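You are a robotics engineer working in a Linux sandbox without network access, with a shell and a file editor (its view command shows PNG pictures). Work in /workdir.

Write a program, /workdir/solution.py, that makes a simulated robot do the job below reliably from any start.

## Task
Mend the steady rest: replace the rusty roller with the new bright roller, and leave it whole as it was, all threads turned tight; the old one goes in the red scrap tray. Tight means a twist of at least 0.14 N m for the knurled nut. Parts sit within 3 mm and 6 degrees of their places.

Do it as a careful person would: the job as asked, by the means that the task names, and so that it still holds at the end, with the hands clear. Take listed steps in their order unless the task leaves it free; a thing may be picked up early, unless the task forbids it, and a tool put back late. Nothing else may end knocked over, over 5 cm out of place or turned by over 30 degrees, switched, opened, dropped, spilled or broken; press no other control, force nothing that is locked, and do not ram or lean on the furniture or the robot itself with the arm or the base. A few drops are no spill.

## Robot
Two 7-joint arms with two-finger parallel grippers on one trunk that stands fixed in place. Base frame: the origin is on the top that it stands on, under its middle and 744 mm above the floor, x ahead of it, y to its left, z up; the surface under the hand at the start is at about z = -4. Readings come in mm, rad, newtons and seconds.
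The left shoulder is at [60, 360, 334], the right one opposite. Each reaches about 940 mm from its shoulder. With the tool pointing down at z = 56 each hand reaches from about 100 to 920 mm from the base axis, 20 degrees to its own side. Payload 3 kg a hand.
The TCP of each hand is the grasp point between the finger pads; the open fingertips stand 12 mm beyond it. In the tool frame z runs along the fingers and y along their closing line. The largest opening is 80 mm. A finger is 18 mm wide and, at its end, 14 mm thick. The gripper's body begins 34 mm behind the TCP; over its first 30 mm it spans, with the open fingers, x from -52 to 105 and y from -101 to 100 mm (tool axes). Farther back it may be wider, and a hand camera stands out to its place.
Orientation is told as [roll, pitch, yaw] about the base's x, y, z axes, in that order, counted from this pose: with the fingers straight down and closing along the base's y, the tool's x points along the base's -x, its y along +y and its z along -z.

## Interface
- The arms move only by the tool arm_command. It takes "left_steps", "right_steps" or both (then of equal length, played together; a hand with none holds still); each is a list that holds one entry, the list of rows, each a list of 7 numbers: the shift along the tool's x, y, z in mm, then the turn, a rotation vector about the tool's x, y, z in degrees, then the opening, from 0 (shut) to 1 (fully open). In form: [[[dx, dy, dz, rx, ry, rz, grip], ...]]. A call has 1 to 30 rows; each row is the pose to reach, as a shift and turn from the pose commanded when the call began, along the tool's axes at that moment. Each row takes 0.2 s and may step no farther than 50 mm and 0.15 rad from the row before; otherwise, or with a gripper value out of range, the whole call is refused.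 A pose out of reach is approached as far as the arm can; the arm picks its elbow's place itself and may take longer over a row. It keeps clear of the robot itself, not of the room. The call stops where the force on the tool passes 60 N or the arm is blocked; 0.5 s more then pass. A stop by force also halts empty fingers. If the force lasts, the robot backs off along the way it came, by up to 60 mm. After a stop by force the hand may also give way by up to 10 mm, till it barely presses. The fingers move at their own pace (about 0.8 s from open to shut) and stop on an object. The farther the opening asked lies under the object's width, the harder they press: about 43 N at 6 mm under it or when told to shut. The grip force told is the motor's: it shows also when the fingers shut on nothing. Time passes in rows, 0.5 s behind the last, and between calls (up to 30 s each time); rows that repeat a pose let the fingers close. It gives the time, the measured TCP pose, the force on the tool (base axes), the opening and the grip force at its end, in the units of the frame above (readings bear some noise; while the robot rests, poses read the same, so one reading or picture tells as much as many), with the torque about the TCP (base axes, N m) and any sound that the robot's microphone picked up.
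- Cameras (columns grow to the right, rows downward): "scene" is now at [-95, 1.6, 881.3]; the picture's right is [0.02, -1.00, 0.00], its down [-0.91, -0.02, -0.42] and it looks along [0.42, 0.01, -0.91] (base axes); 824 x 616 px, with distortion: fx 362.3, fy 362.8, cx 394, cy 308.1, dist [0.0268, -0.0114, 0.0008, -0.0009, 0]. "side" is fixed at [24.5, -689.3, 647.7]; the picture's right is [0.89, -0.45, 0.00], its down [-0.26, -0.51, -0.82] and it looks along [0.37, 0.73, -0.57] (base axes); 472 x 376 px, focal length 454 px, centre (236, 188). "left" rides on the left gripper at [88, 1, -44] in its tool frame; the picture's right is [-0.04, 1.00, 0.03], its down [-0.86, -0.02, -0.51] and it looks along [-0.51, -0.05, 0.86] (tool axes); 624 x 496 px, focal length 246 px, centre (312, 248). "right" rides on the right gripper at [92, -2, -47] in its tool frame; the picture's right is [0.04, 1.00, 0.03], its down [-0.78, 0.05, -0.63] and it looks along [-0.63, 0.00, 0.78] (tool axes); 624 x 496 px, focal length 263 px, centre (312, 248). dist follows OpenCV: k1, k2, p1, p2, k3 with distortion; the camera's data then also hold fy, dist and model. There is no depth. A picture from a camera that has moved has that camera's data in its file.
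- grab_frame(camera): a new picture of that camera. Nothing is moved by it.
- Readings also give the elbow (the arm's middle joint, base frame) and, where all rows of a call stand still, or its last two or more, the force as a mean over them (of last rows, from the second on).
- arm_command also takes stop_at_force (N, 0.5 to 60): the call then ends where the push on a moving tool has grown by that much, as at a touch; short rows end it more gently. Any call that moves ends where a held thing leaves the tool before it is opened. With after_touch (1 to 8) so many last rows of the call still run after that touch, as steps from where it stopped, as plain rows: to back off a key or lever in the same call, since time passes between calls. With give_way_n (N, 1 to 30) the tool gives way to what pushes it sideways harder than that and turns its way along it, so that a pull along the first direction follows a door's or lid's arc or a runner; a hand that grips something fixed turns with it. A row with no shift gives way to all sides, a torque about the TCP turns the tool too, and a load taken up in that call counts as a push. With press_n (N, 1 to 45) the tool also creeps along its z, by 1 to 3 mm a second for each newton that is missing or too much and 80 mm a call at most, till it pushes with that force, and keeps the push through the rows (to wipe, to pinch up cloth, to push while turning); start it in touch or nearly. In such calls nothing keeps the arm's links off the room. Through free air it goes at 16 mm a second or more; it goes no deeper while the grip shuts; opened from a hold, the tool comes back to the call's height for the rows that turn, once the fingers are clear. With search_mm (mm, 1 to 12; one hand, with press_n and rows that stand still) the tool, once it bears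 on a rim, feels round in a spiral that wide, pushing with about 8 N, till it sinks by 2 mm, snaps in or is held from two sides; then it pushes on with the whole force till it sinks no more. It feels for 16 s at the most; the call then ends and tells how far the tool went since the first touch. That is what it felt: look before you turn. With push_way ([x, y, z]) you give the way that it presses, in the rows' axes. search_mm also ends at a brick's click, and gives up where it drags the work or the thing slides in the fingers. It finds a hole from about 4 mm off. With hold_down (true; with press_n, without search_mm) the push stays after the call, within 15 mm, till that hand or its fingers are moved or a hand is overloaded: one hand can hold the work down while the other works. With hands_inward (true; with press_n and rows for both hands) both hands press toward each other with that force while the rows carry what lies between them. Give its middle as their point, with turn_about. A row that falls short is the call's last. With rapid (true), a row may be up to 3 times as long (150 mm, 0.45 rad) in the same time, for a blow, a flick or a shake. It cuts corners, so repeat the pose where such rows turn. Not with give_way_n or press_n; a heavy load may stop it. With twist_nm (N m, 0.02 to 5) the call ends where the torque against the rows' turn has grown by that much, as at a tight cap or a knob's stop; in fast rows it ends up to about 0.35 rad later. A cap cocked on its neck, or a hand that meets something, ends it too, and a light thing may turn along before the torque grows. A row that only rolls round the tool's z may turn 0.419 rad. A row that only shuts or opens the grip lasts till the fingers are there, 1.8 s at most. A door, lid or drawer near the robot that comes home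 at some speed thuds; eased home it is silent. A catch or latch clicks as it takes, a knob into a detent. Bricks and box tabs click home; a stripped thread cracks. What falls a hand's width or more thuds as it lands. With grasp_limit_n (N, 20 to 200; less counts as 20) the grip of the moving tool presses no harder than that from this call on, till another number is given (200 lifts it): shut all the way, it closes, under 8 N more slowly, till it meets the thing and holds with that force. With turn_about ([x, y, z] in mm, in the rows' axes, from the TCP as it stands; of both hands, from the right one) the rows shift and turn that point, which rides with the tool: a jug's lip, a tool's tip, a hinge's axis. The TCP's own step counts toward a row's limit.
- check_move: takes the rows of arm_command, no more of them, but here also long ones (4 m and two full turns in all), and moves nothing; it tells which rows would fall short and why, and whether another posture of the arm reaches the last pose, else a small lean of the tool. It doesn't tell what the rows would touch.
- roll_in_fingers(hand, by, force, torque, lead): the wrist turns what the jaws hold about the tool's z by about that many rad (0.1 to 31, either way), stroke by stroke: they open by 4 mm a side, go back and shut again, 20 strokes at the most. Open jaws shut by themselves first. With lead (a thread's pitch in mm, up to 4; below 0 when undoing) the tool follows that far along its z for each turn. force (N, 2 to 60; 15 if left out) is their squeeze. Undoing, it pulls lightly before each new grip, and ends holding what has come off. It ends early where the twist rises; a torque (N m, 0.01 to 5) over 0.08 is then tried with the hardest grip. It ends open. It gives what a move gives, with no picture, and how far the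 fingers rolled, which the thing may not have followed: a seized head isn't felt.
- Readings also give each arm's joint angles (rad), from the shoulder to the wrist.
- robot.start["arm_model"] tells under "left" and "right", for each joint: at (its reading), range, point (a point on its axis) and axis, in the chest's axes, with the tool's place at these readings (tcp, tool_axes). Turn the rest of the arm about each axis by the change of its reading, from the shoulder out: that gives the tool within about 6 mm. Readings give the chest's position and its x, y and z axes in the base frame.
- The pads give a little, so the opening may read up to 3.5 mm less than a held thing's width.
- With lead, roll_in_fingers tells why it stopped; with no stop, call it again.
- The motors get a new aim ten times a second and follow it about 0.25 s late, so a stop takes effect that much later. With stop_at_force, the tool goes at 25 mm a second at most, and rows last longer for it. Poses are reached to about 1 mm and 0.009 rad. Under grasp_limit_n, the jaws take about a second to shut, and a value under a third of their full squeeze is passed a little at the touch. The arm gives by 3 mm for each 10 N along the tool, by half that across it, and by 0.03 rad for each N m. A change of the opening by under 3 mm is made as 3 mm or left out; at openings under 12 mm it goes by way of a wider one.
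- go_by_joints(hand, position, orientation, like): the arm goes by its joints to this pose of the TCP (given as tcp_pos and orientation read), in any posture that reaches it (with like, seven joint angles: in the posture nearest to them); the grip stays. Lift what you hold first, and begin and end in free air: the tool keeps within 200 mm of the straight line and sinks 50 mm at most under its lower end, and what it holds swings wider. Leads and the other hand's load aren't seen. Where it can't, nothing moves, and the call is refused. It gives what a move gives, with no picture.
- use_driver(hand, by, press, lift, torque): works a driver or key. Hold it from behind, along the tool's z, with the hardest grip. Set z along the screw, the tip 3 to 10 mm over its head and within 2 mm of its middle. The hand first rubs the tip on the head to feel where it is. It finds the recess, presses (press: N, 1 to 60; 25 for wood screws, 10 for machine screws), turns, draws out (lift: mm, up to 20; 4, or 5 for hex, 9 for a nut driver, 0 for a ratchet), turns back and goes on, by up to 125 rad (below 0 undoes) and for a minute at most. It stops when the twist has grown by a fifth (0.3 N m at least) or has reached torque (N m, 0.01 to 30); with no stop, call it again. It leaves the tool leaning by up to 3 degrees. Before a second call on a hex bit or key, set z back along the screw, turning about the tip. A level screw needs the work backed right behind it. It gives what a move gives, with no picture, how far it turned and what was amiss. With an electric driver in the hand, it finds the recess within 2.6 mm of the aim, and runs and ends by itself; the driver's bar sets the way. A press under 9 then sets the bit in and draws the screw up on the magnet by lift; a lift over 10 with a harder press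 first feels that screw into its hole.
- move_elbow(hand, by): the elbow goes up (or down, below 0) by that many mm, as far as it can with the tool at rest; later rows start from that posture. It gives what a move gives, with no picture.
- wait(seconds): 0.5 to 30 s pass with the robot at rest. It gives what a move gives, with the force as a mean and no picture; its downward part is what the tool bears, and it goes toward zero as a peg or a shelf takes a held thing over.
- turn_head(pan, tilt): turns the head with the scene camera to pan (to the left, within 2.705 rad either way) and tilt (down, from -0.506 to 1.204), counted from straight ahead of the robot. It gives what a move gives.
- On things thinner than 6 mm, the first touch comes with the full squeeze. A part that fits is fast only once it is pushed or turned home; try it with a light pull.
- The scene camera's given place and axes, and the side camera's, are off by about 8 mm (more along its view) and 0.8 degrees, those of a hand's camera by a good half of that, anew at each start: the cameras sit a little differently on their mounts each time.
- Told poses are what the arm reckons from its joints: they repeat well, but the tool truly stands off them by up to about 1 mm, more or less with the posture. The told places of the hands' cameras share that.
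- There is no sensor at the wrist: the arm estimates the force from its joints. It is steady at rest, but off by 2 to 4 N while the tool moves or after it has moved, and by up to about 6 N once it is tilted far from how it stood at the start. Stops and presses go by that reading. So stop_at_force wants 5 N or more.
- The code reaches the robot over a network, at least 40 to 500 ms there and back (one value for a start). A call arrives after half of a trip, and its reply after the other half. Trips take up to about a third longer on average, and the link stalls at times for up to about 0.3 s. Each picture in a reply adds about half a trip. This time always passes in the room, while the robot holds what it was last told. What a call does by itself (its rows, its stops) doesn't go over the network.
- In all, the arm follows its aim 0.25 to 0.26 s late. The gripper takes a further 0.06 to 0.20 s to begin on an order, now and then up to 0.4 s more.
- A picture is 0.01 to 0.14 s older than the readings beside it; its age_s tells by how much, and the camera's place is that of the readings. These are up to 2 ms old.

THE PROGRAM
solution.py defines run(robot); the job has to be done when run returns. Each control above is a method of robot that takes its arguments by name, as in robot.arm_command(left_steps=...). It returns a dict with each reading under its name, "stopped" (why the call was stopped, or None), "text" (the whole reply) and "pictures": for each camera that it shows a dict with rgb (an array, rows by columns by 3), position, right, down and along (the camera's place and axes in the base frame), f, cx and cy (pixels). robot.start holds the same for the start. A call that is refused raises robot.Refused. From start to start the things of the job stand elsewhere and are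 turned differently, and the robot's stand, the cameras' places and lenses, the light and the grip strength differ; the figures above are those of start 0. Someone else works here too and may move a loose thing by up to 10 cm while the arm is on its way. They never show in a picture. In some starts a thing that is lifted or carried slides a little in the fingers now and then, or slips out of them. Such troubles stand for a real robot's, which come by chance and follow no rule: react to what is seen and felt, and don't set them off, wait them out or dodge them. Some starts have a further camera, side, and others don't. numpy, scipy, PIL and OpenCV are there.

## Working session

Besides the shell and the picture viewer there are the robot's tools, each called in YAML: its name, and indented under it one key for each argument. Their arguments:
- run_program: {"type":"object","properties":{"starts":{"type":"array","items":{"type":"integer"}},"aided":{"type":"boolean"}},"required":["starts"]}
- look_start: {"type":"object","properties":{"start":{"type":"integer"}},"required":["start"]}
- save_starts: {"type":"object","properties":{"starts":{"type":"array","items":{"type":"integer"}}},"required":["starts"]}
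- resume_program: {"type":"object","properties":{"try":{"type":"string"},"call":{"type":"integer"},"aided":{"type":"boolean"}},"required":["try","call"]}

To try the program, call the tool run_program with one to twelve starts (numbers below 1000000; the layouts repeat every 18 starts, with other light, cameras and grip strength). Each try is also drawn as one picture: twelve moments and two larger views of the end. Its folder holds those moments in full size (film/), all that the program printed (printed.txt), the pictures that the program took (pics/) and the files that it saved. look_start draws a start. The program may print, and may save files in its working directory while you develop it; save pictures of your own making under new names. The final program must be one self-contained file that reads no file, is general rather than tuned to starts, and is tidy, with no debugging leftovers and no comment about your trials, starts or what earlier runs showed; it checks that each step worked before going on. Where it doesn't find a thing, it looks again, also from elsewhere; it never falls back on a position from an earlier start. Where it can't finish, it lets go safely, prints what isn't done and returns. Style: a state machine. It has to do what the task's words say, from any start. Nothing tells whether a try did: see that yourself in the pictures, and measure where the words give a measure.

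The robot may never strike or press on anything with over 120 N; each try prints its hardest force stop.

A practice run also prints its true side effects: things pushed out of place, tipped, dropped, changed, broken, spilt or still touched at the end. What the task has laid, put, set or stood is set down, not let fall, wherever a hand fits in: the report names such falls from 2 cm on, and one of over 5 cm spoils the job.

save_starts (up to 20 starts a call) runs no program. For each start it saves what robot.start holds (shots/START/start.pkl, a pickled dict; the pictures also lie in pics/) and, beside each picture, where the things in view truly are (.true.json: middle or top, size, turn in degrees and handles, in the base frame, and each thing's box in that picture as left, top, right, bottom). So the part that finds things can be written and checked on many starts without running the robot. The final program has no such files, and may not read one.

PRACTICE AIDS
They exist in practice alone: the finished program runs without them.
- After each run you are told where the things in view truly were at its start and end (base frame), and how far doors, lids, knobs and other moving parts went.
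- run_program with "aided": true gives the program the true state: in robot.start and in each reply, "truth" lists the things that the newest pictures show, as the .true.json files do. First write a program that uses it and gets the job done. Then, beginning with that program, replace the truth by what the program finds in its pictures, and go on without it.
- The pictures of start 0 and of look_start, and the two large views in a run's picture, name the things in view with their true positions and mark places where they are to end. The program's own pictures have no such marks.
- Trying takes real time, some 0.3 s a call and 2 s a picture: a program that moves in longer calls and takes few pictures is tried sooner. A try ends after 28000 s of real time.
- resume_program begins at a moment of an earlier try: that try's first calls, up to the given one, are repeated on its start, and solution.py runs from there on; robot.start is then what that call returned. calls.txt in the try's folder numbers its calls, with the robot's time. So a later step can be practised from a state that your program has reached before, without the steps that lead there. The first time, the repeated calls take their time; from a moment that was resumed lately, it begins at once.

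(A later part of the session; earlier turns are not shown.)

```bash
cd /workdir && wc -l src/*.py && cat src/a_base.py src/b_view.py
```

```text
   80 src/a_base.py
  105 src/b_view.py
  137 src/c1_fit.py
  183 src/c2_things.py
  152 src/d_arm.py
  657 total
import cv2
import numpy as np
from scipy import ndimage
from scipy.optimize import least_squares
from scipy.spatial.transform import Rotation

HANDS = ("left", "right")
SIDE = {"left": 1.0, "right": -1.0}
SHOULDER = {"left": np.array([60.0, 360.0]), "right": np.array([60.0, -360.0])}
FINGERS_DOWN = np.diag([-1.0, 1.0, -1.0])
UP = np.array([0.0, 0.0, 1.0])
FULL_OPENING = 80.0
FINGERTIP = 12.0       # how far the fingertips stand beyond the TCP
WRIST_MIDDLE = -0.785  # middle of the last joint's range
OWN_REACH = 275.0      # paths keep this far from the arm's own shoulder axis


class Trouble(Exception):
    """A step did not work."""


class Slipped(Trouble):
    """The held part has left the fingers."""


# ---------------------------------------------------------------- geometry

def wrap(angle):
    return (angle + np.pi) % (2 * np.pi) - np.pi


def heading(angle):
    return np.stack([np.cos(angle), np.sin(angle)], axis=-1)


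def bearing(vector):
    return np.arctan2(vector[1], vector[0])


def distance(a, b):
    """Distance as seen from above."""
    return float(np.hypot(a[0] - b[0], a[1] - b[1]))


def turned(points, angle):
    """Plane points turned about the origin."""
    c, s = np.cos(angle), np.sin(angle)
    return np.asarray(points) @ np.array([[c, s], [-s, c]])


def at_height(xy, z):
    xy = np.asarray(xy, float)[..., :2]
    return np.concatenate([xy, np.broadcast_to(z, xy.shape[:-1])[..., None]], axis=-1)


def tool_axes(yaw, lean=0.0):
    """Fingers down, leant about their closing line (camera side up), then turned about the vertical."""
    return Rotation.from_euler("xyz", [0.0, lean, yaw]).as_matrix() @ FINGERS_DOWN


def yaw_of(axes):
    return np.arctan2(-axes[0, 1], axes[1, 1])


class Grid:
    """A level raster: rows run along the base's x, columns along its y."""

    def __init__(self, centre, half, step):
        self.step = step
        count = np.round(np.broadcast_to(half, 2) / step).astype(int)
        self.origin = np.asarray(centre, float)[:2] - count * step
        self.shape = tuple(2 * count + 1)
        self.xy = self.origin + step * np.moveaxis(np.indices(self.shape), 0, -1)

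    def cell(self, points):
        index = np.round((np.asarray(points)[..., :2] - self.origin) / self.step).astype(int)
        index = np.clip(index, 0, np.array(self.shape) - 1)
        return index[..., 0], index[..., 1]


# ---------------------------------------------------------------- pictures

def grey_point(rgb):
    """The colour that plain grey takes in a camera's picture."""
    pixels = rgb[::4, ::4].reshape(-1, 3).astype(float)
    pixels = pixels[(pixels.mean(1) > 40) & (pixels.max(1) < 250)]
    hues = pixels / pixels.mean(1, keepdims=True)
    grey = np.median(hues, axis=0)
    for _ in range(3):
        apart = np.linalg.norm(hues - grey, axis=1)
        grey = hues[apart <= np.median(apart)].mean(0)
    return grey


class View:
    """A colour-balanced picture with its camera; of a hand's camera also the tool's pose."""

    def __init__(self, picture, grey, tool=None, mount=None):
        self.rgb = (picture["rgb"] / grey).astype(np.float32)
        self.told_position = np.array(picture["position"], float)
        self.told_axes = np.column_stack([picture["right"], picture["down"], picture["along"]])
        self.focal = np.array([picture["f"], picture.get("fy", picture["f"])])
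        self.centre = np.array([picture["cx"], picture["cy"]]) - 0.5
        self.distortion = picture.get("dist")
        self.tool = tool  # TCP, tool axes, opening
        self.remount(np.zeros(6) if mount is None else mount)

    def remount(self, mount):
        """Corrects the told camera pose by a shift and a turn in the camera's own axes."""
        self.position = self.told_position + self.told_axes @ mount[:3]
        self.axes = self.told_axes @ Rotation.from_rotvec(mount[3:]).as_matrix()

    def project(self, points):
        local = (points - self.position) @ self.axes
        flat = np.clip(local[..., :2] / np.maximum(local[..., 2:], 1.0), -1.8, 1.8)
        if self.distortion is not None:
            k1, k2, p1, p2, k3 = self.distortion
            x, y = flat[..., 0], flat[..., 1]
            rr = np.minimum(x * x + y * y, 3.0)
            radial = 1 + rr * (k1 + rr * (k2 + rr * k3))
            flat = np.stack([x * radial + 2 * p1 * x * y + p2 * (rr + 2 * x * x),
                             y * radial + 2 * p2 * x * y + p1 * (rr + 2 * y * y)], axis=-1)
        return flat * self.focal + self.centre

    def shows(self, points):
        """Which points lie in the picture, not hidden by the hand itself."""
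        pixels = self.project(points)
        seen = ((points - self.position) @ self.axes[:, 2] > 20) & np.all(
            (pixels > 4) & (pixels < np.array(self.rgb.shape[1::-1]) - 5), axis=-1)
        if self.tool is not None:
            tcp, axes, opening = self.tool
            eye, local = (self.position - tcp) @ axes, (points - tcp) @ axes
            for x in (-10.0, 0.0, 10.0):
                share = (eye[0] - x) / np.maximum(eye[0] - local[..., 0], 1e-3)
                y, z = np.moveaxis((eye + share[..., None] * (local - eye))[..., 1:], -1, 0)
                out = np.abs(y) - opening / 2
                finger = (z < FINGERTIP + 2.5) & (out > -2.0) & (out < 20 + 1.2 * np.maximum(5 - z, 0))
                seen &= ~((share < 1.05) & (finger | (z < -26)))
        return seen

    def colours(self, pixels):
        pixels = pixels.astype(np.float32)
        return cv2.remap(self.rgb, pixels[..., 0], pixels[..., 1], cv2.INTER_LINEAR, borderMode=cv2.BORDER_REPLICATE)

    def plan(self, grid, z):
        """The picture laid onto a level plane, and where on it the picture holds."""
        points = at_height(grid.xy, z)
        return self.colours(self.project(points)), self.shows(points)


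def tints(rgb):
    """Log ratios of red to green and of green to blue."""
    logs = np.log(np.maximum(rgb, 0) + 8.0)
    return logs[..., 0] - logs[..., 1], logs[..., 1] - logs[..., 2]


def ramp(value, low, high):
    return np.clip((value - low) / (high - low), 0, 1)


def darkness(rgb):
    return -np.log(rgb.max(axis=-1) + 8.0)


def green_share(rgb):
    red_green, green_blue = tints(rgb)
    return ramp(-red_green, 0.08, 0.2) * (green_blue > -0.08)


def red_share(rgb):
    red_green, green_blue = tints(rgb)
    return ramp(red_green - np.maximum(green_blue, 0), 0.3, 0.6)


def brass_share(rgb):
    red_green, green_blue = tints(rgb)
    return ramp(green_blue, 0.2, 0.45) * ramp(green_blue - red_green, 0.0, 0.15) * (red_green > 0)


def rust_share(rgb):
    red_green, green_blue = tints(rgb)
    hue = green_blue / np.maximum(red_green, 0.1)
    return ramp(red_green, 0.2, 0.4) * ramp(hue, 0.1, 0.3) * ramp(-hue, -1.3, -0.9)
```

```bash
cd /workdir && cat src/c1_fit.py src/c2_things.py
```

```text
# ---------------------------------------------------------------- fitting shapes to pictures

# Colour weights that are larger on the inner side of an edge than on its outer side.
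LIGHT = np.array([1.0, 1.0, 1.0]) / 3
DARK = -LIGHT
GREEN = np.array([-1.0, 1.0, 0.0])
BRASS = np.array([0.5, 0.5, -1.0])
RUST = np.array([1.0, -0.5, -0.5])
FAR, EITHER, NEAR = -1, 0, 1  # an edge counts where its wall faces away from the camera, always, or toward it


def edge_rows(points, outward, cue, wall, rounding):
    """Level edge points as rows: place, level outward direction, colour cue, wall side, radius of the edge."""
    count = len(points)
    return np.column_stack([points, at_height(outward, 0.0), np.tile(cue, (count, 1)),
                            np.full(count, wall), np.full(count, rounding)])


def circle_edge(radius, z, cue, wall, rounding=0.0, centre=(0.0, 0.0), hollow=False):
    count = int(np.clip(2.5 * radius, 36, 140))
    spokes = heading(np.linspace(0, 2 * np.pi, count, endpoint=False))
    return edge_rows(at_height(centre + radius * spokes, z), -spokes if hollow else spokes, cue, wall, rounding)


def box_edge(box, angle, cue, wall, rounding):
    near, far, half, top = box
    corners = np.array([[near, -half], [far, -half], [far, half], [near, half]], float)
    points, outward = [], []
    for a, b in zip(corners, np.roll(corners, -1, axis=0)):
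        length = np.linalg.norm(b - a)
        out = turned((b - a) / length, -np.pi / 2)
        for t in np.linspace(0.12, 0.88, 18 if length > 80 else 7):
            points.append(a + t * (b - a) - rounding * out)
            outward.append(out)
    return edge_rows(at_height(turned(points, angle), top - rounding), turned(outward, angle), cue, wall, rounding)


class Pose:
    """Where a shape stands, how large it is and how much of its outline a fit has seen."""

    def __init__(self, origin, axes=np.eye(3), scale=1.0, support=0.0):
        self.origin, self.axes, self.scale, self.support = np.array(origin, float), axes, scale, support

    @classmethod
    def level(cls, origin, yaw, scale):
        return cls(origin, Rotation.from_euler("z", yaw).as_matrix(), scale)

    @property
    def yaw(self):
        return bearing(self.axes[:, 0])

    @property
    def tilt(self):
        return float(np.arccos(min(1.0, abs(self.axes[2, 2]))))

    def place(self, points):
        return self.origin + self.scale * np.asarray(points) @ self.axes.T

    def changed(self, change, frame):
        """Shifted, turned and scaled by seven numbers, counted along the frame's axes."""
        turn = Rotation.from_rotvec(frame @ change[3:6]).as_matrix()
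        return Pose(self.origin + frame @ change[:3], turn @ self.axes, self.scale * (1 + change[6]))


class Matches:
    """The edges that a picture shows within reach (pixels) of a shape's expected outline."""

    def __init__(self, view, shape, pose, reach):
        edges = shape.edges
        points, outward = pose.place(edges[:, :3]), edges[:, 3:6] @ pose.axes.T
        rays = view.position - points
        facing = np.sum(outward * rays, axis=1) / np.linalg.norm(rays, axis=1)
        used = ((edges[:, 9] == EITHER) | (edges[:, 9] * facing > 0.04)) & view.shows(points)
        used &= shape.in_sight(edges[:, :3], (view.position - pose.origin) @ pose.axes / pose.scale)
        edges, points, outward = edges[used], points[used], outward[used]
        self.view, self.expected = view, len(edges)
        self.points, self.normals, self.offsets = np.zeros((0, 3)), np.zeros((0, 2)), np.zeros(0)
        if not self.expected:
            return
        pixels = view.project(points)
        along = view.project(points + 0.5 * np.cross(pose.axes[:, 2], outward)) - pixels
        along /= np.linalg.norm(along, axis=1, keepdims=True) + 1e-9
        normals = turned(along, np.pi / 2)
        normals *= np.sign(np.sum(normals * (view.project(points + 0.5 * outward) - pixels), axis=1))[:, None]
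        grazing = np.cross(np.cross(pose.axes[:, 2], outward), view.position - points)
        grazing /= np.linalg.norm(grazing, axis=1, keepdims=True)
        bulge = np.abs(np.sum(normals * (view.project(points + grazing * edges[:, 10:] * pose.scale) - pixels), axis=1))
        steps = np.arange(-reach - 2, reach + 2.1, 0.5)
        lines = pixels[:, None] + (bulge[:, None] + steps)[..., None] * normals[:, None]
        colours = np.mean([view.colours(lines + k * along[:, None]) for k in (-1.2, 0.0, 1.2)], axis=0)
        fall = -2 * ndimage.gaussian_filter1d(np.sum(colours * edges[:, None, 6:9], axis=2), 1.6, axis=1, order=1)
        peak = (fall >= np.roll(fall, 1, axis=1)) & (fall > np.roll(fall, -1, axis=1)) & (np.abs(steps) <= reach)
        merit = np.where(peak & (fall > 1.5), fall * np.exp(-(steps / reach) ** 2), 0.0)
        found = np.flatnonzero(merit.max(axis=1) > 0)
        best = merit[found].argmax(axis=1)
        before, top, after = (fall[found, best + k] for k in (-1, 0, 1))
        shift = steps[best] + 0.25 * (before - after) / (before - 2 * top + after)
        self.points, self.normals = edges[found, :3], normals[found]
        self.offsets = np.sum(pixels[found] * self.normals, axis=1) + shift

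    def errors(self, pose):
        return np.sum(self.view.project(pose.place(self.points)) * self.normals, axis=1) - self.offsets


def fit(views, shape, guess, spread, reaches=(8, 4, 2.5), frame=np.eye(3)):
    """Moves the shape until its outline lies on the views' edges.

    spread tells how far each number may be off: three shifts, three turns and the scale, and, to calibrate
    the views' camera too, six more for its mount. Returns the pose and the mount.
    """
    spread = np.pad(np.array(spread, float), (0, 13 - len(spread)))
    free = np.flatnonzero(spread)

    def apply(values):
        change = np.zeros(13)
        change[free] = values * spread[free]
        if spread[7]:
            for view in views:
                view.remount(change[7:])
        return guess.changed(change, frame), change[7:]

    def errors(values):
        pose = apply(values)[0]
        return np.concatenate([match.errors(pose) for match in matches])

    values = np.zeros(len(free))
    for reach in reaches:
        matches = [Matches(view, shape, apply(values)[0], reach) for view in views]
        for _ in range(3):
            weights = 1 / np.sqrt(1 + (errors(values) / (0.25 * reach)) ** 2)
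            values = least_squares(lambda v: np.concatenate([weights * errors(v), v]), values, method="lm",
                                   xtol=1e-3, ftol=1e-3).x
    pose, mount = apply(values)
    pose.support = np.sum(np.abs(errors(values)) < 1.3) / max(sum(match.expected for match in matches), 12)
    return pose, mount


# ---------------------------------------------------------------- the things of the job, at scale 1

RING = (75.0, 100.0, 24.5)          # inner radius, outer radius, top
HOUSING = (69.2, 106.0, 18.6, 37.3)  # boxes along a spoke: from, to, half width, top
FOOT = (88.0, 122.1, 71.9, 29.8)
KNOB = (106.0, 135.0, 13.0, 37.0)
QUILL = (34.0, 70.0, 13.0, 34.0)
SPOKES = np.radians([-60.0, 60.0, 180.0])
STUD_CIRCLE, STUD_RADIUS, STUD_TOP = 47.0, 6.0, 73.0
PITCH = 1.25


class Kind:
    """A kind of ring-shaped part. Its origin is the middle of its underside; seat is its height on the stud."""

    def __init__(self, radius, height, seat, cue, feature, bands, markings=()):
        self.radius, self.height, self.seat, self.feature, self.bands = radius, height, seat, feature, bands
        edges = [circle_edge(size, height, inner_cue, EITHER) for size, inner_cue in markings]
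        if cue is not None:
            edges += [circle_edge(radius - 1, height - 1, cue, FAR, 1.0), circle_edge(radius - 1, 1, cue, NEAR, 1.0)]
        self.edges = np.vstack(edges)
        self.feature_height = height if markings else height / 2

    @staticmethod
    def in_sight(points, eye):
        return np.full(len(points), eye[2] > 0)


NUT = Kind(12.0, 13.0, 62.0, DARK, darkness, [(0, 12)])
COLLAR = Kind(14.0, 10.0, 52.0, BRASS, brass_share, [(5, 14)])
RUSTY = Kind(20.0, 18.0, 34.0, RUST, rust_share, [(6, 11), (14, 21)], [(14.8, -RUST), (10.0, RUST)])
BRIGHT = Kind(20.0, 18.0, 34.0, None, darkness, [(0, 6), (10, 14.8)], [(14.8, DARK), (10.0, LIGHT)])
STACK = (BRIGHT, COLLAR, NUT)


def inside_box(xy, box, angle):
    u, v = np.moveaxis(turned(xy, -angle), -1, 0)
    return (u >= box[0]) & (u <= box[1]) & (np.abs(v) <= box[2])


class RestShape:
    """The steady rest: a green ring with a foot and three housings, each with a stud and its stack."""

    def __init__(self):
        self.grid = Grid((0, 0), 140, 1.0)
        xy = self.grid.xy
        radius = np.linalg.norm(xy, axis=-1)
        self.frame = RING[2] * ((radius >= RING[0]) & (radius <= RING[1]))
        edges = [circle_edge(RING[1] - 1, RING[2] - 1, GREEN, FAR, 1.0),
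                 circle_edge(RING[0] + 1, RING[2] - 1, GREEN, FAR, 1.0, hollow=True)]
        for box, angle in [(FOOT, 0.0)] + [(HOUSING, angle) for angle in SPOKES]:
            self.frame = np.maximum(self.frame, box[3] * inside_box(xy, box, angle))
            edges.append(box_edge(box, angle, GREEN, FAR, 2.0))
        self.green = self.frame > 0
        for angle in SPOKES:
            for box in (KNOB, QUILL):
                self.frame = np.maximum(self.frame, box[3] * inside_box(xy, box, angle))
        self.frame_edges = np.vstack(edges)
        self.stack([STACK] * 3)

    def stack(self, kinds_on_studs):
        """Sets which parts sit on each stud."""
        self.heights, edges = self.frame, [self.frame_edges]
        for angle, kinds in zip(SPOKES, kinds_on_studs):
            centre = STUD_CIRCLE * heading(angle)
            radius = np.linalg.norm(self.grid.xy - centre, axis=-1)
            for size, top in [(STUD_RADIUS, STUD_TOP)] + [(kind.radius, kind.seat + kind.height) for kind in kinds]:
                self.heights = np.maximum(self.heights, top * (radius <= size))
            if NUT in kinds:
                edges.append(circle_edge(NUT.radius - 1, NUT.seat + NUT.height - 1, DARK, FAR, 1.0, centre))
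        self.edges = np.vstack(edges)

    def in_sight(self, points, eye):
        """Which edge points no other piece hides, and which have no green piece right behind a green edge."""
        rays = (eye - points) / np.maximum(eye[2] - points[:, 2:], 1.0)
        before = points[:, None] + np.arange(4.0, 56.0, 2.0)[:, None] * rays[:, None]
        behind = points + (RING[2] - points[:, 2:]) * rays + 2 * self.edges[:, 3:6]
        backed = (points[:, 2] > RING[2]) & (self.edges[:, 7] == GREEN[1]) & self.green[self.grid.cell(behind)]
        return np.all(self.heights[self.grid.cell(before)] < before[..., 2], axis=1) & ~backed


# ---------------------------------------------------------------- finding things

BENCH_MIDDLE, BENCH_HALF = (340.0, 0.0), (400.0, 680.0)


def spot_rest(view, shape, bench, centre=BENCH_MIDDLE, half=BENCH_HALF):
    """The steady rest's rough pose, by its green ring and then its foot; None if it is not in view."""
    grid = Grid(centre, half, 3.0)
    rgb, seen = view.plan(grid, bench + 22)
    green = np.where(seen, 2 * green_share(rgb) - 1, 0).astype(np.float32)
    rings = []
    for scale in (0.88, 0.94, 1.0, 1.06, 1.12):
        radius = np.linalg.norm(Grid((0, 0), 138, grid.step).xy, axis=-1) / scale
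        band, around = np.abs(radius - 87) < 14, (np.abs(radius - 55) < 12) | (np.abs(radius - 112) < 9)
        score = cv2.filter2D(green, -1, band / band.sum() - around / around.sum(), borderType=cv2.BORDER_CONSTANT)
        rings.append((score.max(), scale, grid.xy[np.unravel_index(score.argmax(), score.shape)]))
    score, scale, middle = max(rings, key=lambda ring: ring[0])
    if score < 0.6:
        return None
    outline = shape.grid.xy[::3, ::3]
    outer = np.abs(np.linalg.norm(outline, axis=-1) - 122) < 18
    outline, wanted = scale * outline[outer], shape.green[::3, ::3][outer]
    yaw = max(np.radians(np.arange(-180, 180, 2)),
              key=lambda angle: (wanted - wanted.mean()) @ (green + seen)[grid.cell(middle + turned(outline, angle))])
    return Pose.level(at_height(middle, bench), yaw, scale)


def calibrate(views, shape, rough):
    """The steady rest's pose and the camera's mount, from views of one hand camera taken all around it."""
    return fit(views, shape, rough, [20, 20, 10, 0, 0, 0.1, 0.06, 5, 5, 5, 0.01, 0.01, 0.01], (22, 14, 8, 4, 2.5))


def rust_on_studs(views, rest):
    """How rusty the roller on each stud looks, from 0 to 1."""
    rim = 17.5 * heading(np.linspace(0, 2 * np.pi, 40))
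    points = rest.place(at_height(STUD_CIRCLE * heading(SPOKES)[:, None] + rim, RUSTY.seat + RUSTY.height))
    seen = np.array([view.shows(points) for view in views])
    rust = np.array([rust_share(view.colours(view.project(points))) for view in views])
    return (rust * seen).sum(axis=(0, 2)) / np.maximum(seen.sum(axis=(0, 2)), 1)


def spot_parts(view, kind, scale, z, centre=BENCH_MIDDLE, half=BENCH_HALF, count=4):
    """The likeliest places of a part of this kind that stands at height z, best first."""
    grid = Grid(centre, half, 1.5)
    rgb, seen = view.plan(grid, z + scale * kind.feature_height)
    feature = kind.feature(rgb).astype(np.float32)
    radius = np.linalg.norm(Grid((0, 0), 36, grid.step).xy, axis=-1) / scale
    window = radius < kind.bands[-1][1] + 8
    pattern = cv2.GaussianBlur(sum(1.0 * (radius >= a) * (radius <= b) for a, b in kind.bands), (0, 0), 0.7)
    pattern = window * (pattern - pattern[window].mean()) / pattern[window].std() / window.sum()
    mean, square = (cv2.filter2D(image, -1, window / window.sum()) for image in (feature, feature ** 2))
    score = seen * cv2.filter2D(feature, -1, pattern) / np.sqrt(np.maximum(square - mean ** 2, 0) + 0.01)
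    peaks = np.argwhere((score == ndimage.maximum_filter(score, 15)) & (score > 0.35))
    peaks = sorted(map(tuple, peaks), key=lambda cell: -score[cell])
    return [Pose(at_height(grid.xy[cell], z), scale=scale, support=score[cell]) for cell in peaks[:count]]


def spot_tray(view, bench, centre=BENCH_MIDDLE, half=BENCH_HALF):
    """The red tray's middle, yaw and half sizes; None if it is not in view."""
    grid = Grid(centre, half, 2.5)
    red = np.ones(grid.shape, bool)
    for height in (3.0, 27.0):
        rgb, seen = view.plan(grid, bench + height)
        red &= ndimage.binary_fill_holes(ndimage.binary_closing(seen & (red_share(rgb) > 0.5), iterations=3))
    labels, count = ndimage.label(ndimage.binary_opening(red, iterations=3))
    if not count:
        return None
    cells = grid.xy[labels == 1 + np.argmax(np.bincount(labels.ravel())[1:])]
    middle, size, angle = cv2.minAreaRect(cells.astype(np.float32))
    if min(size) < 60:
        return None
    return np.array(middle), np.radians(angle), np.array(size) / 2 + grid.step / 2


def spot_leaflet(view, bench, rest):
    """The two ends of the leaflet's lower edge, the long light edge behind the steady rest; None if not seen."""
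    grid = Grid((250, 0), (150, 520), 3.0)
    found = []
    for angle in np.radians(np.arange(-30, 31, 1.5)):
        xy = rest.origin[:2] + turned(grid.xy, angle)
        light = np.log(view.colours(view.project(at_height(xy, bench))).mean(axis=-1) + 8)
        rise = ramp(np.roll(light, -2, axis=0) - np.maximum(np.roll(light, 2, axis=0), np.roll(light, 4, axis=0)),
                    0.03, 0.25)
        rise[:4], rise[-2:] = 0, 0
        share = ndimage.uniform_filter(rise, (3, 130), mode="constant")
        row, column = np.unravel_index(np.argmax(share - 3e-4 * grid.xy[..., 0]), share.shape)
        gain = np.cumsum(rise[row] - 0.5 * share[row, column])
        first, last = np.argmin(gain[:column + 1]), column + np.argmax(gain[column:])
        found.append((share[row, column], xy[row, first], xy[row, last]))
    share, first, last = max(found, key=lambda edge: edge[0])
    return np.array([first, last]) if share > 0.4 else None


def spot_clutter(view, grid, bench):
    """Where the bench is not bare: coloured, or much lighter or darker than its surroundings."""
    rgb, seen = view.plan(grid, bench)
    rgb = cv2.GaussianBlur(rgb, (0, 0), 1.0)
    dark = darkness(rgb)
    odd = (np.hypot(*tints(rgb)) > 0.3) | (np.abs(dark - ndimage.median_filter(dark, 15)) > 0.3)
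    return odd | ~seen
```

```bash
cd /workdir && cat src/d_arm.py dev.py mont.py tr.py e6.py
```

```text
# ---------------------------------------------------------------- arms

def hand_outline(opening):
    """Points on the underside of the fingers, the gripper's body and its camera, in the tool frame."""
    points = []
    for side in (-1, 1):
        for x in (-9, 0, 9):
            points += [(x, side * (opening / 2 + out), z) for out, z in
                       ((0, FINGERTIP), (7, FINGERTIP), (14, FINGERTIP), (22, -8), (32, -18), (42, -28))]
    points += [(x, y, -34) for x in np.linspace(-52, 52, 7) for y in np.linspace(-101, 101, 12)]
    points += [(x, y, -34) for x in np.linspace(66, 105, 4) for y in np.linspace(-33, 33, 5)]
    points += [(x, y, -64) for x in (-65, 0, 65) for y in (-110, -55, 0, 55, 110)]
    points += [(125, y, -55) for y in (-33, 0, 33)]
    return np.array(points, float)


class Link:
    """The robot and its newest readings."""

    def __init__(self, robot):
        self.robot = robot
        self.readings = robot.start

    def call(self, control, **arguments):
        reply = getattr(self.robot, control)(**arguments)
        if "left_tcp_pos" in reply:
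            self.readings = reply
        return reply


class Arm:
    """One arm, moved in the base frame."""

    def __init__(self, link, name):
        self.link, self.name = link, name
        self.asked_opening = FULL_OPENING
        self.load = None  # the part between the fingers

    def read(self, what):
        return np.array(self.link.readings[f"{self.name}_{what}"], float)

    @property
    def position(self):
        return self.read("tcp_pos")

    @property
    def axes(self):
        return Rotation.from_euler("xyz", self.read("orientation")).as_matrix() @ FINGERS_DOWN

    @property
    def opening(self):
        return float(self.read("opening"))

    def outline(self, opening=None):
        points = hand_outline(self.opening if opening is None else opening)
        if self.load is None:
            return points
        rim = self.opening / 2 * heading(np.linspace(0, 2 * np.pi, 12, endpoint=False))
        return np.vstack([points, at_height(np.vstack([rim, [0, 0]]), FINGERTIP + 8)])

    def send(self, rows, **options):
        """Plays rows of shift and turn; raises Slipped if the held part is gone afterwards."""
        rows = [[*map(float, row), self.asked_opening / FULL_OPENING] for row in rows]
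        reply = self.link.call("arm_command", **{f"{self.name}_steps": [rows]}, **options)
        if self.load is not None and ("left the tool" in (reply["stopped"] or "") or self.opening < 5):
            raise Slipped(f"the {self.load.name} has slipped out of the fingers")
        return reply

    def rows_through(self, poses):
        """Base-frame poses as rows from the present pose, their turns kept continuous past half a turn."""
        position, axes = self.position, self.axes
        rows, before = [], np.zeros(3)
        for aim, aim_axes in poses:
            turn = Rotation.from_matrix(axes.T @ aim_axes).as_rotvec()
            long_way = turn * (1 - 2 * np.pi / max(np.linalg.norm(turn), 1e-9))
            before = min((turn, long_way), key=lambda option: np.linalg.norm(option - before))
            rows.append([*(axes.T @ (aim - position)), *np.degrees(before)])
        return rows

    def can_follow(self, poses):
        picks = np.unique(np.linspace(0, len(poses) - 1, 30).round().astype(int))
        rows = [[*map(float, row), self.asked_opening / FULL_OPENING]
                for row in self.rows_through([poses[i] for i in picks])]
        reply = self.link.call("check_move", **{f"{self.name}_steps": [rows]})
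        return "would fall short" not in reply["text"]

    def line(self, aim, axes=None, step=20.0, **options):
        """A short straight move in one call."""
        position, start = self.position, self.axes
        shift = start.T @ (aim - position)
        turn = np.zeros(3) if axes is None else Rotation.from_matrix(start.T @ axes).as_rotvec()
        count = int(np.clip(np.ceil(max(np.linalg.norm(shift) / step, np.linalg.norm(turn) / 0.12)), 1, 30))
        last = np.concatenate([shift, np.degrees(turn)])
        return self.send([last * (i + 1) / count for i in range(count)], **options)

    def settle(self, aim, axes):
        """Takes out what a move has left of its error."""
        for _ in range(3):
            askew = Rotation.from_matrix(self.axes.T @ axes).magnitude()
            if np.linalg.norm(aim - self.position) < 0.4 and askew < 0.006:
                break
            self.line(aim, axes)

    def jaws(self, opening, force=200):
        self.asked_opening = float(np.clip(opening, 0.0, FULL_OPENING))
        self.send([np.zeros(6)] * 2, grasp_limit_n=force)

    def route(self, terrain, aim, yaw, lean=0.0, margin=14.0):
        """Poses that lead to the aim: around the own shoulder, over all obstacles, within the wrist's range."""
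        start, axes = self.position, self.axes
        shoulder, start_yaw = SHOULDER[self.name], yaw_of(axes)
        swing = wrap(bearing(aim[:2] - shoulder) - bearing(start[:2] - shoulder))
        to_middle = swing + SIDE[self.name] * (WRIST_MIDDLE - self.read("joint angles")[6])
        turn = to_middle + wrap(yaw - start_yaw - to_middle)
        start_tilt = Rotation.from_matrix(tool_axes(start_yaw).T @ axes).as_rotvec()
        end_tilt = np.array([0.0, lean, 0.0])
        nearest = min(OWN_REACH, distance(start, shoulder), distance(aim, shoulder))
        count = int(max(distance(start, aim) / 20, (abs(turn) + np.linalg.norm(end_tilt - start_tilt)) / 0.13)) + 2
        outline, places, attitudes, floors = self.outline(), [], [], []
        for t in np.linspace(0, 1, count):
            offset = ((1 - t) * start + t * aim)[:2] - shoulder
            place = shoulder + offset * max(1.0, nearest / np.linalg.norm(offset))
            tilt = Rotation.from_rotvec((1 - t) * start_tilt + t * end_tilt).as_matrix()
            attitude = tool_axes(start_yaw + t * turn) @ tilt
            places.append(place)
            attitudes.append(attitude)
            floors.append(margin - terrain.clearance(at_height(place, 0.0) + outline @ attitude.T))
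        heights = np.maximum(ndimage.maximum_filter1d(floors, 3), np.linspace(start[2], aim[2], count))
        heights = np.minimum(np.maximum.accumulate(heights), np.maximum.accumulate(heights[::-1])[::-1])
        corners = [(at_height(p, z), a) for p, z, a in zip(places, heights, attitudes)] + [(aim, attitudes[-1])]
        poses, before = [], start
        for corner, attitude in corners:
            pieces = int(np.linalg.norm(corner - before) / 30) + 1
            poses += [(before + (corner - before) * (i + 1) / pieces, attitude) for i in range(pieces)]
            before = corner
        return poses

    def travel(self, terrain, aim, yaw, lean=0.0):
        """Goes through free air to the aim."""
        axes = tool_axes(yaw, lean)
        for _ in range(3):
            poses = self.route(terrain, aim, yaw, lean)
            for first in range(0, len(poses), 30):
                stretch = poses[first:first + 30]
                reply = self.send(self.rows_through(stretch))
                if reply["stopped"] or np.linalg.norm(self.position - stretch[-1][0]) > 10:
                    break
            if np.linalg.norm(self.position - aim) < 4 and Rotation.from_matrix(self.axes.T @ axes).magnitude() < 0.05:
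                return
        raise Trouble(f"the {self.name} hand did not get to {np.round(aim)}")


import pickle,glob,numpy as np,cv2,time
from mont import mont
for f in sorted(glob.glob('src/[a-d]*.py')): exec(compile(open(f).read(),f,'exec'))
from tr import truth
def th(T,n): return [t for t in T if t['name']==n and 'centre' in t]
def start(i): return pickle.load(open(f'shots/{i}/start.pkl','rb'))
def alltruth(i):
    import os
    T=[]
    for k in map(int,os.listdir('shots')):
        if k%18==i%18:
            for t in truth(k):
                if 'centre' in t and not any(u['name']==t['name'] and distance(u['centre'],t['centre'])<5 for u in T): T.append(t)
    return T
def true_rest(i):
    T=alltruth(i); st=th(T,'steady rest')[0]
    c=np.mean([t['centre'] for t in th(T,'thrust collar')],0)
    return np.array([c[0],c[1],st['foot_top_z'][0],np.radians(st['yaw']+90),st['size'][1]/251.])
def view_of(l,grey,mount=None):
    c=l['cam']; st=l['st']; tool=None
    if c in HANDS: tool=(np.array(st[c+'_tcp_pos']),Rotation.from_euler('xyz',st[c+'_orientation']).as_matrix()@FINGERS_DOWN,st[c+'_opening'])
    v=View(l['pic'],grey,tool,mount); v.cam=c; v.truth=l.get('truth'); v.tag=l['tag']; return v
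def load(run):
    i=int(run.split('start')[1])
    G={c:grey_point(cv2.imread(f)[...,::-1]) for c in('left','right','scene','side') for f in glob.glob(f'runs/{run}/pics/000_{c}.png')+glob.glob(f'shots/{i}/pics/000_{c}.png')}
    return [view_of(l,G[l['cam']]) for l in pickle.load(open(f'runs/{run}/log.pkl','rb'))]
def u8(x): return np.clip(x,0,255).astype(np.uint8)
import sys,glob,cv2,numpy as np
def mont(ims,out,cols=3,size=(624,496),labels=None):
    L=[]
    for i,im in enumerate(ims):
        if isinstance(im,str): lab=im.split('/')[-1]; im=cv2.imread(im)
        else: lab=str(i); im=im[...,::-1].copy()
        if labels: lab=str(labels[i])
        im=cv2.resize(im,size,interpolation=cv2.INTER_AREA if im.shape[1]>size[0] else cv2.INTER_CUBIC)
        cv2.putText(im,lab,(4,16),0,0.5,(0,255,255),1,cv2.LINE_AA); L.append(im)
    while len(L)%cols: L.append(np.zeros_like(L[0]))
    cv2.imwrite(out,np.vstack([np.hstack(L[i:i+cols]) for i in range(0,len(L),cols)]))
if __name__=='__main__':
    w=int(sys.argv[2]); mont(sys.argv[3:],'my/m.png',int(sys.argv[1]),(w,int(w*496/624)))
import json,glob,pickle
def truth(i):
    out=[]
    for f in sorted(glob.glob(f'shots/{i}/pics/*.true.json')):
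        for t in json.load(open(f))['things']:
            t=dict(t); t.pop('box',None)
            if t not in out: out.append(t)
    return out
if __name__=='__main__':
  for i in range(18):
    s=pickle.load(open(f'shots/{i}/start.pkl','rb'))
    print('==',i,s['left_tcp_pos'],s['right_tcp_pos'],s['head pan, tilt'],list(s['pictures']),s['chest position'])
    for t in sorted(truth(i),key=lambda t:t['name']):
        if 'centre' in t: print('  ',t['name'],t['centre'],t['size'],t['yaw'],t['tilt'],t['foot_top_z'])
import pickle
class Flat:
    def __init__(s,L): s.L=L
    def clearance(s,p):
        L=s.L; a=np.radians(L['yaw']+90); q=turned(p[:,:2]-L['centre'][:2],-a)
        H=np.where(abs(q[:,1])<L['size'][0]/2+20,np.clip((q[:,0]+L['size'][1]/2+15)*1.5,0,300),0)
        return (p[:,2]-np.maximum(H,85)).min()
def things(o,name): return [t for t in o['truth'] if t['name']==name and 'centre' in t]
def run(robot):
    link=Link(robot); A={h:Arm(link,h) for h in HANDS}; log=[]
    T=Flat(things(robot.start,'leaflet')[0])
    c=np.mean([t['centre'] for t in things(robot.start,'thrust collar')],0)
    def pic(cam,tag):
        o=robot.grab_frame(camera=cam)
        log.append(dict(tag=tag,cam=cam,pic=o['pictures'][cam],st={k:v for k,v in link.readings.items() if k not in('pictures','truth')},truth=o.get('truth')))
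    def park(h): A[h].travel(T,np.array([300,640*SIDE[h],300.]),SIDE[h]*0.3)
    for h in HANDS: park(h)
    link.call('turn_head',pan=0,tilt=1.15); pic('scene','survey')
    for h in HANDS:
        b=bearing(c[:2]-SHOULDER[h])
        for tw,lean,z in[(-70,0.0,170),(10,0.4,130),(90,0,120),(170,0.4,150),(45,0,200)]:
            yaw=b-SIDE[h]*np.radians(tw)
            aim=at_height(c[:2]+heading(yaw)*(30+60*lean),z)
            ok=A[h].can_follow(A[h].route(T,aim,yaw,lean))
            if ok:
                try: A[h].travel(T,aim,yaw,lean)
                except Trouble as e: print(e)
                pic(h,'cal')
            else: print(h,tw,'not reachable')
        park(h)
    pickle.dump(log,open('log.pkl','wb'))
```

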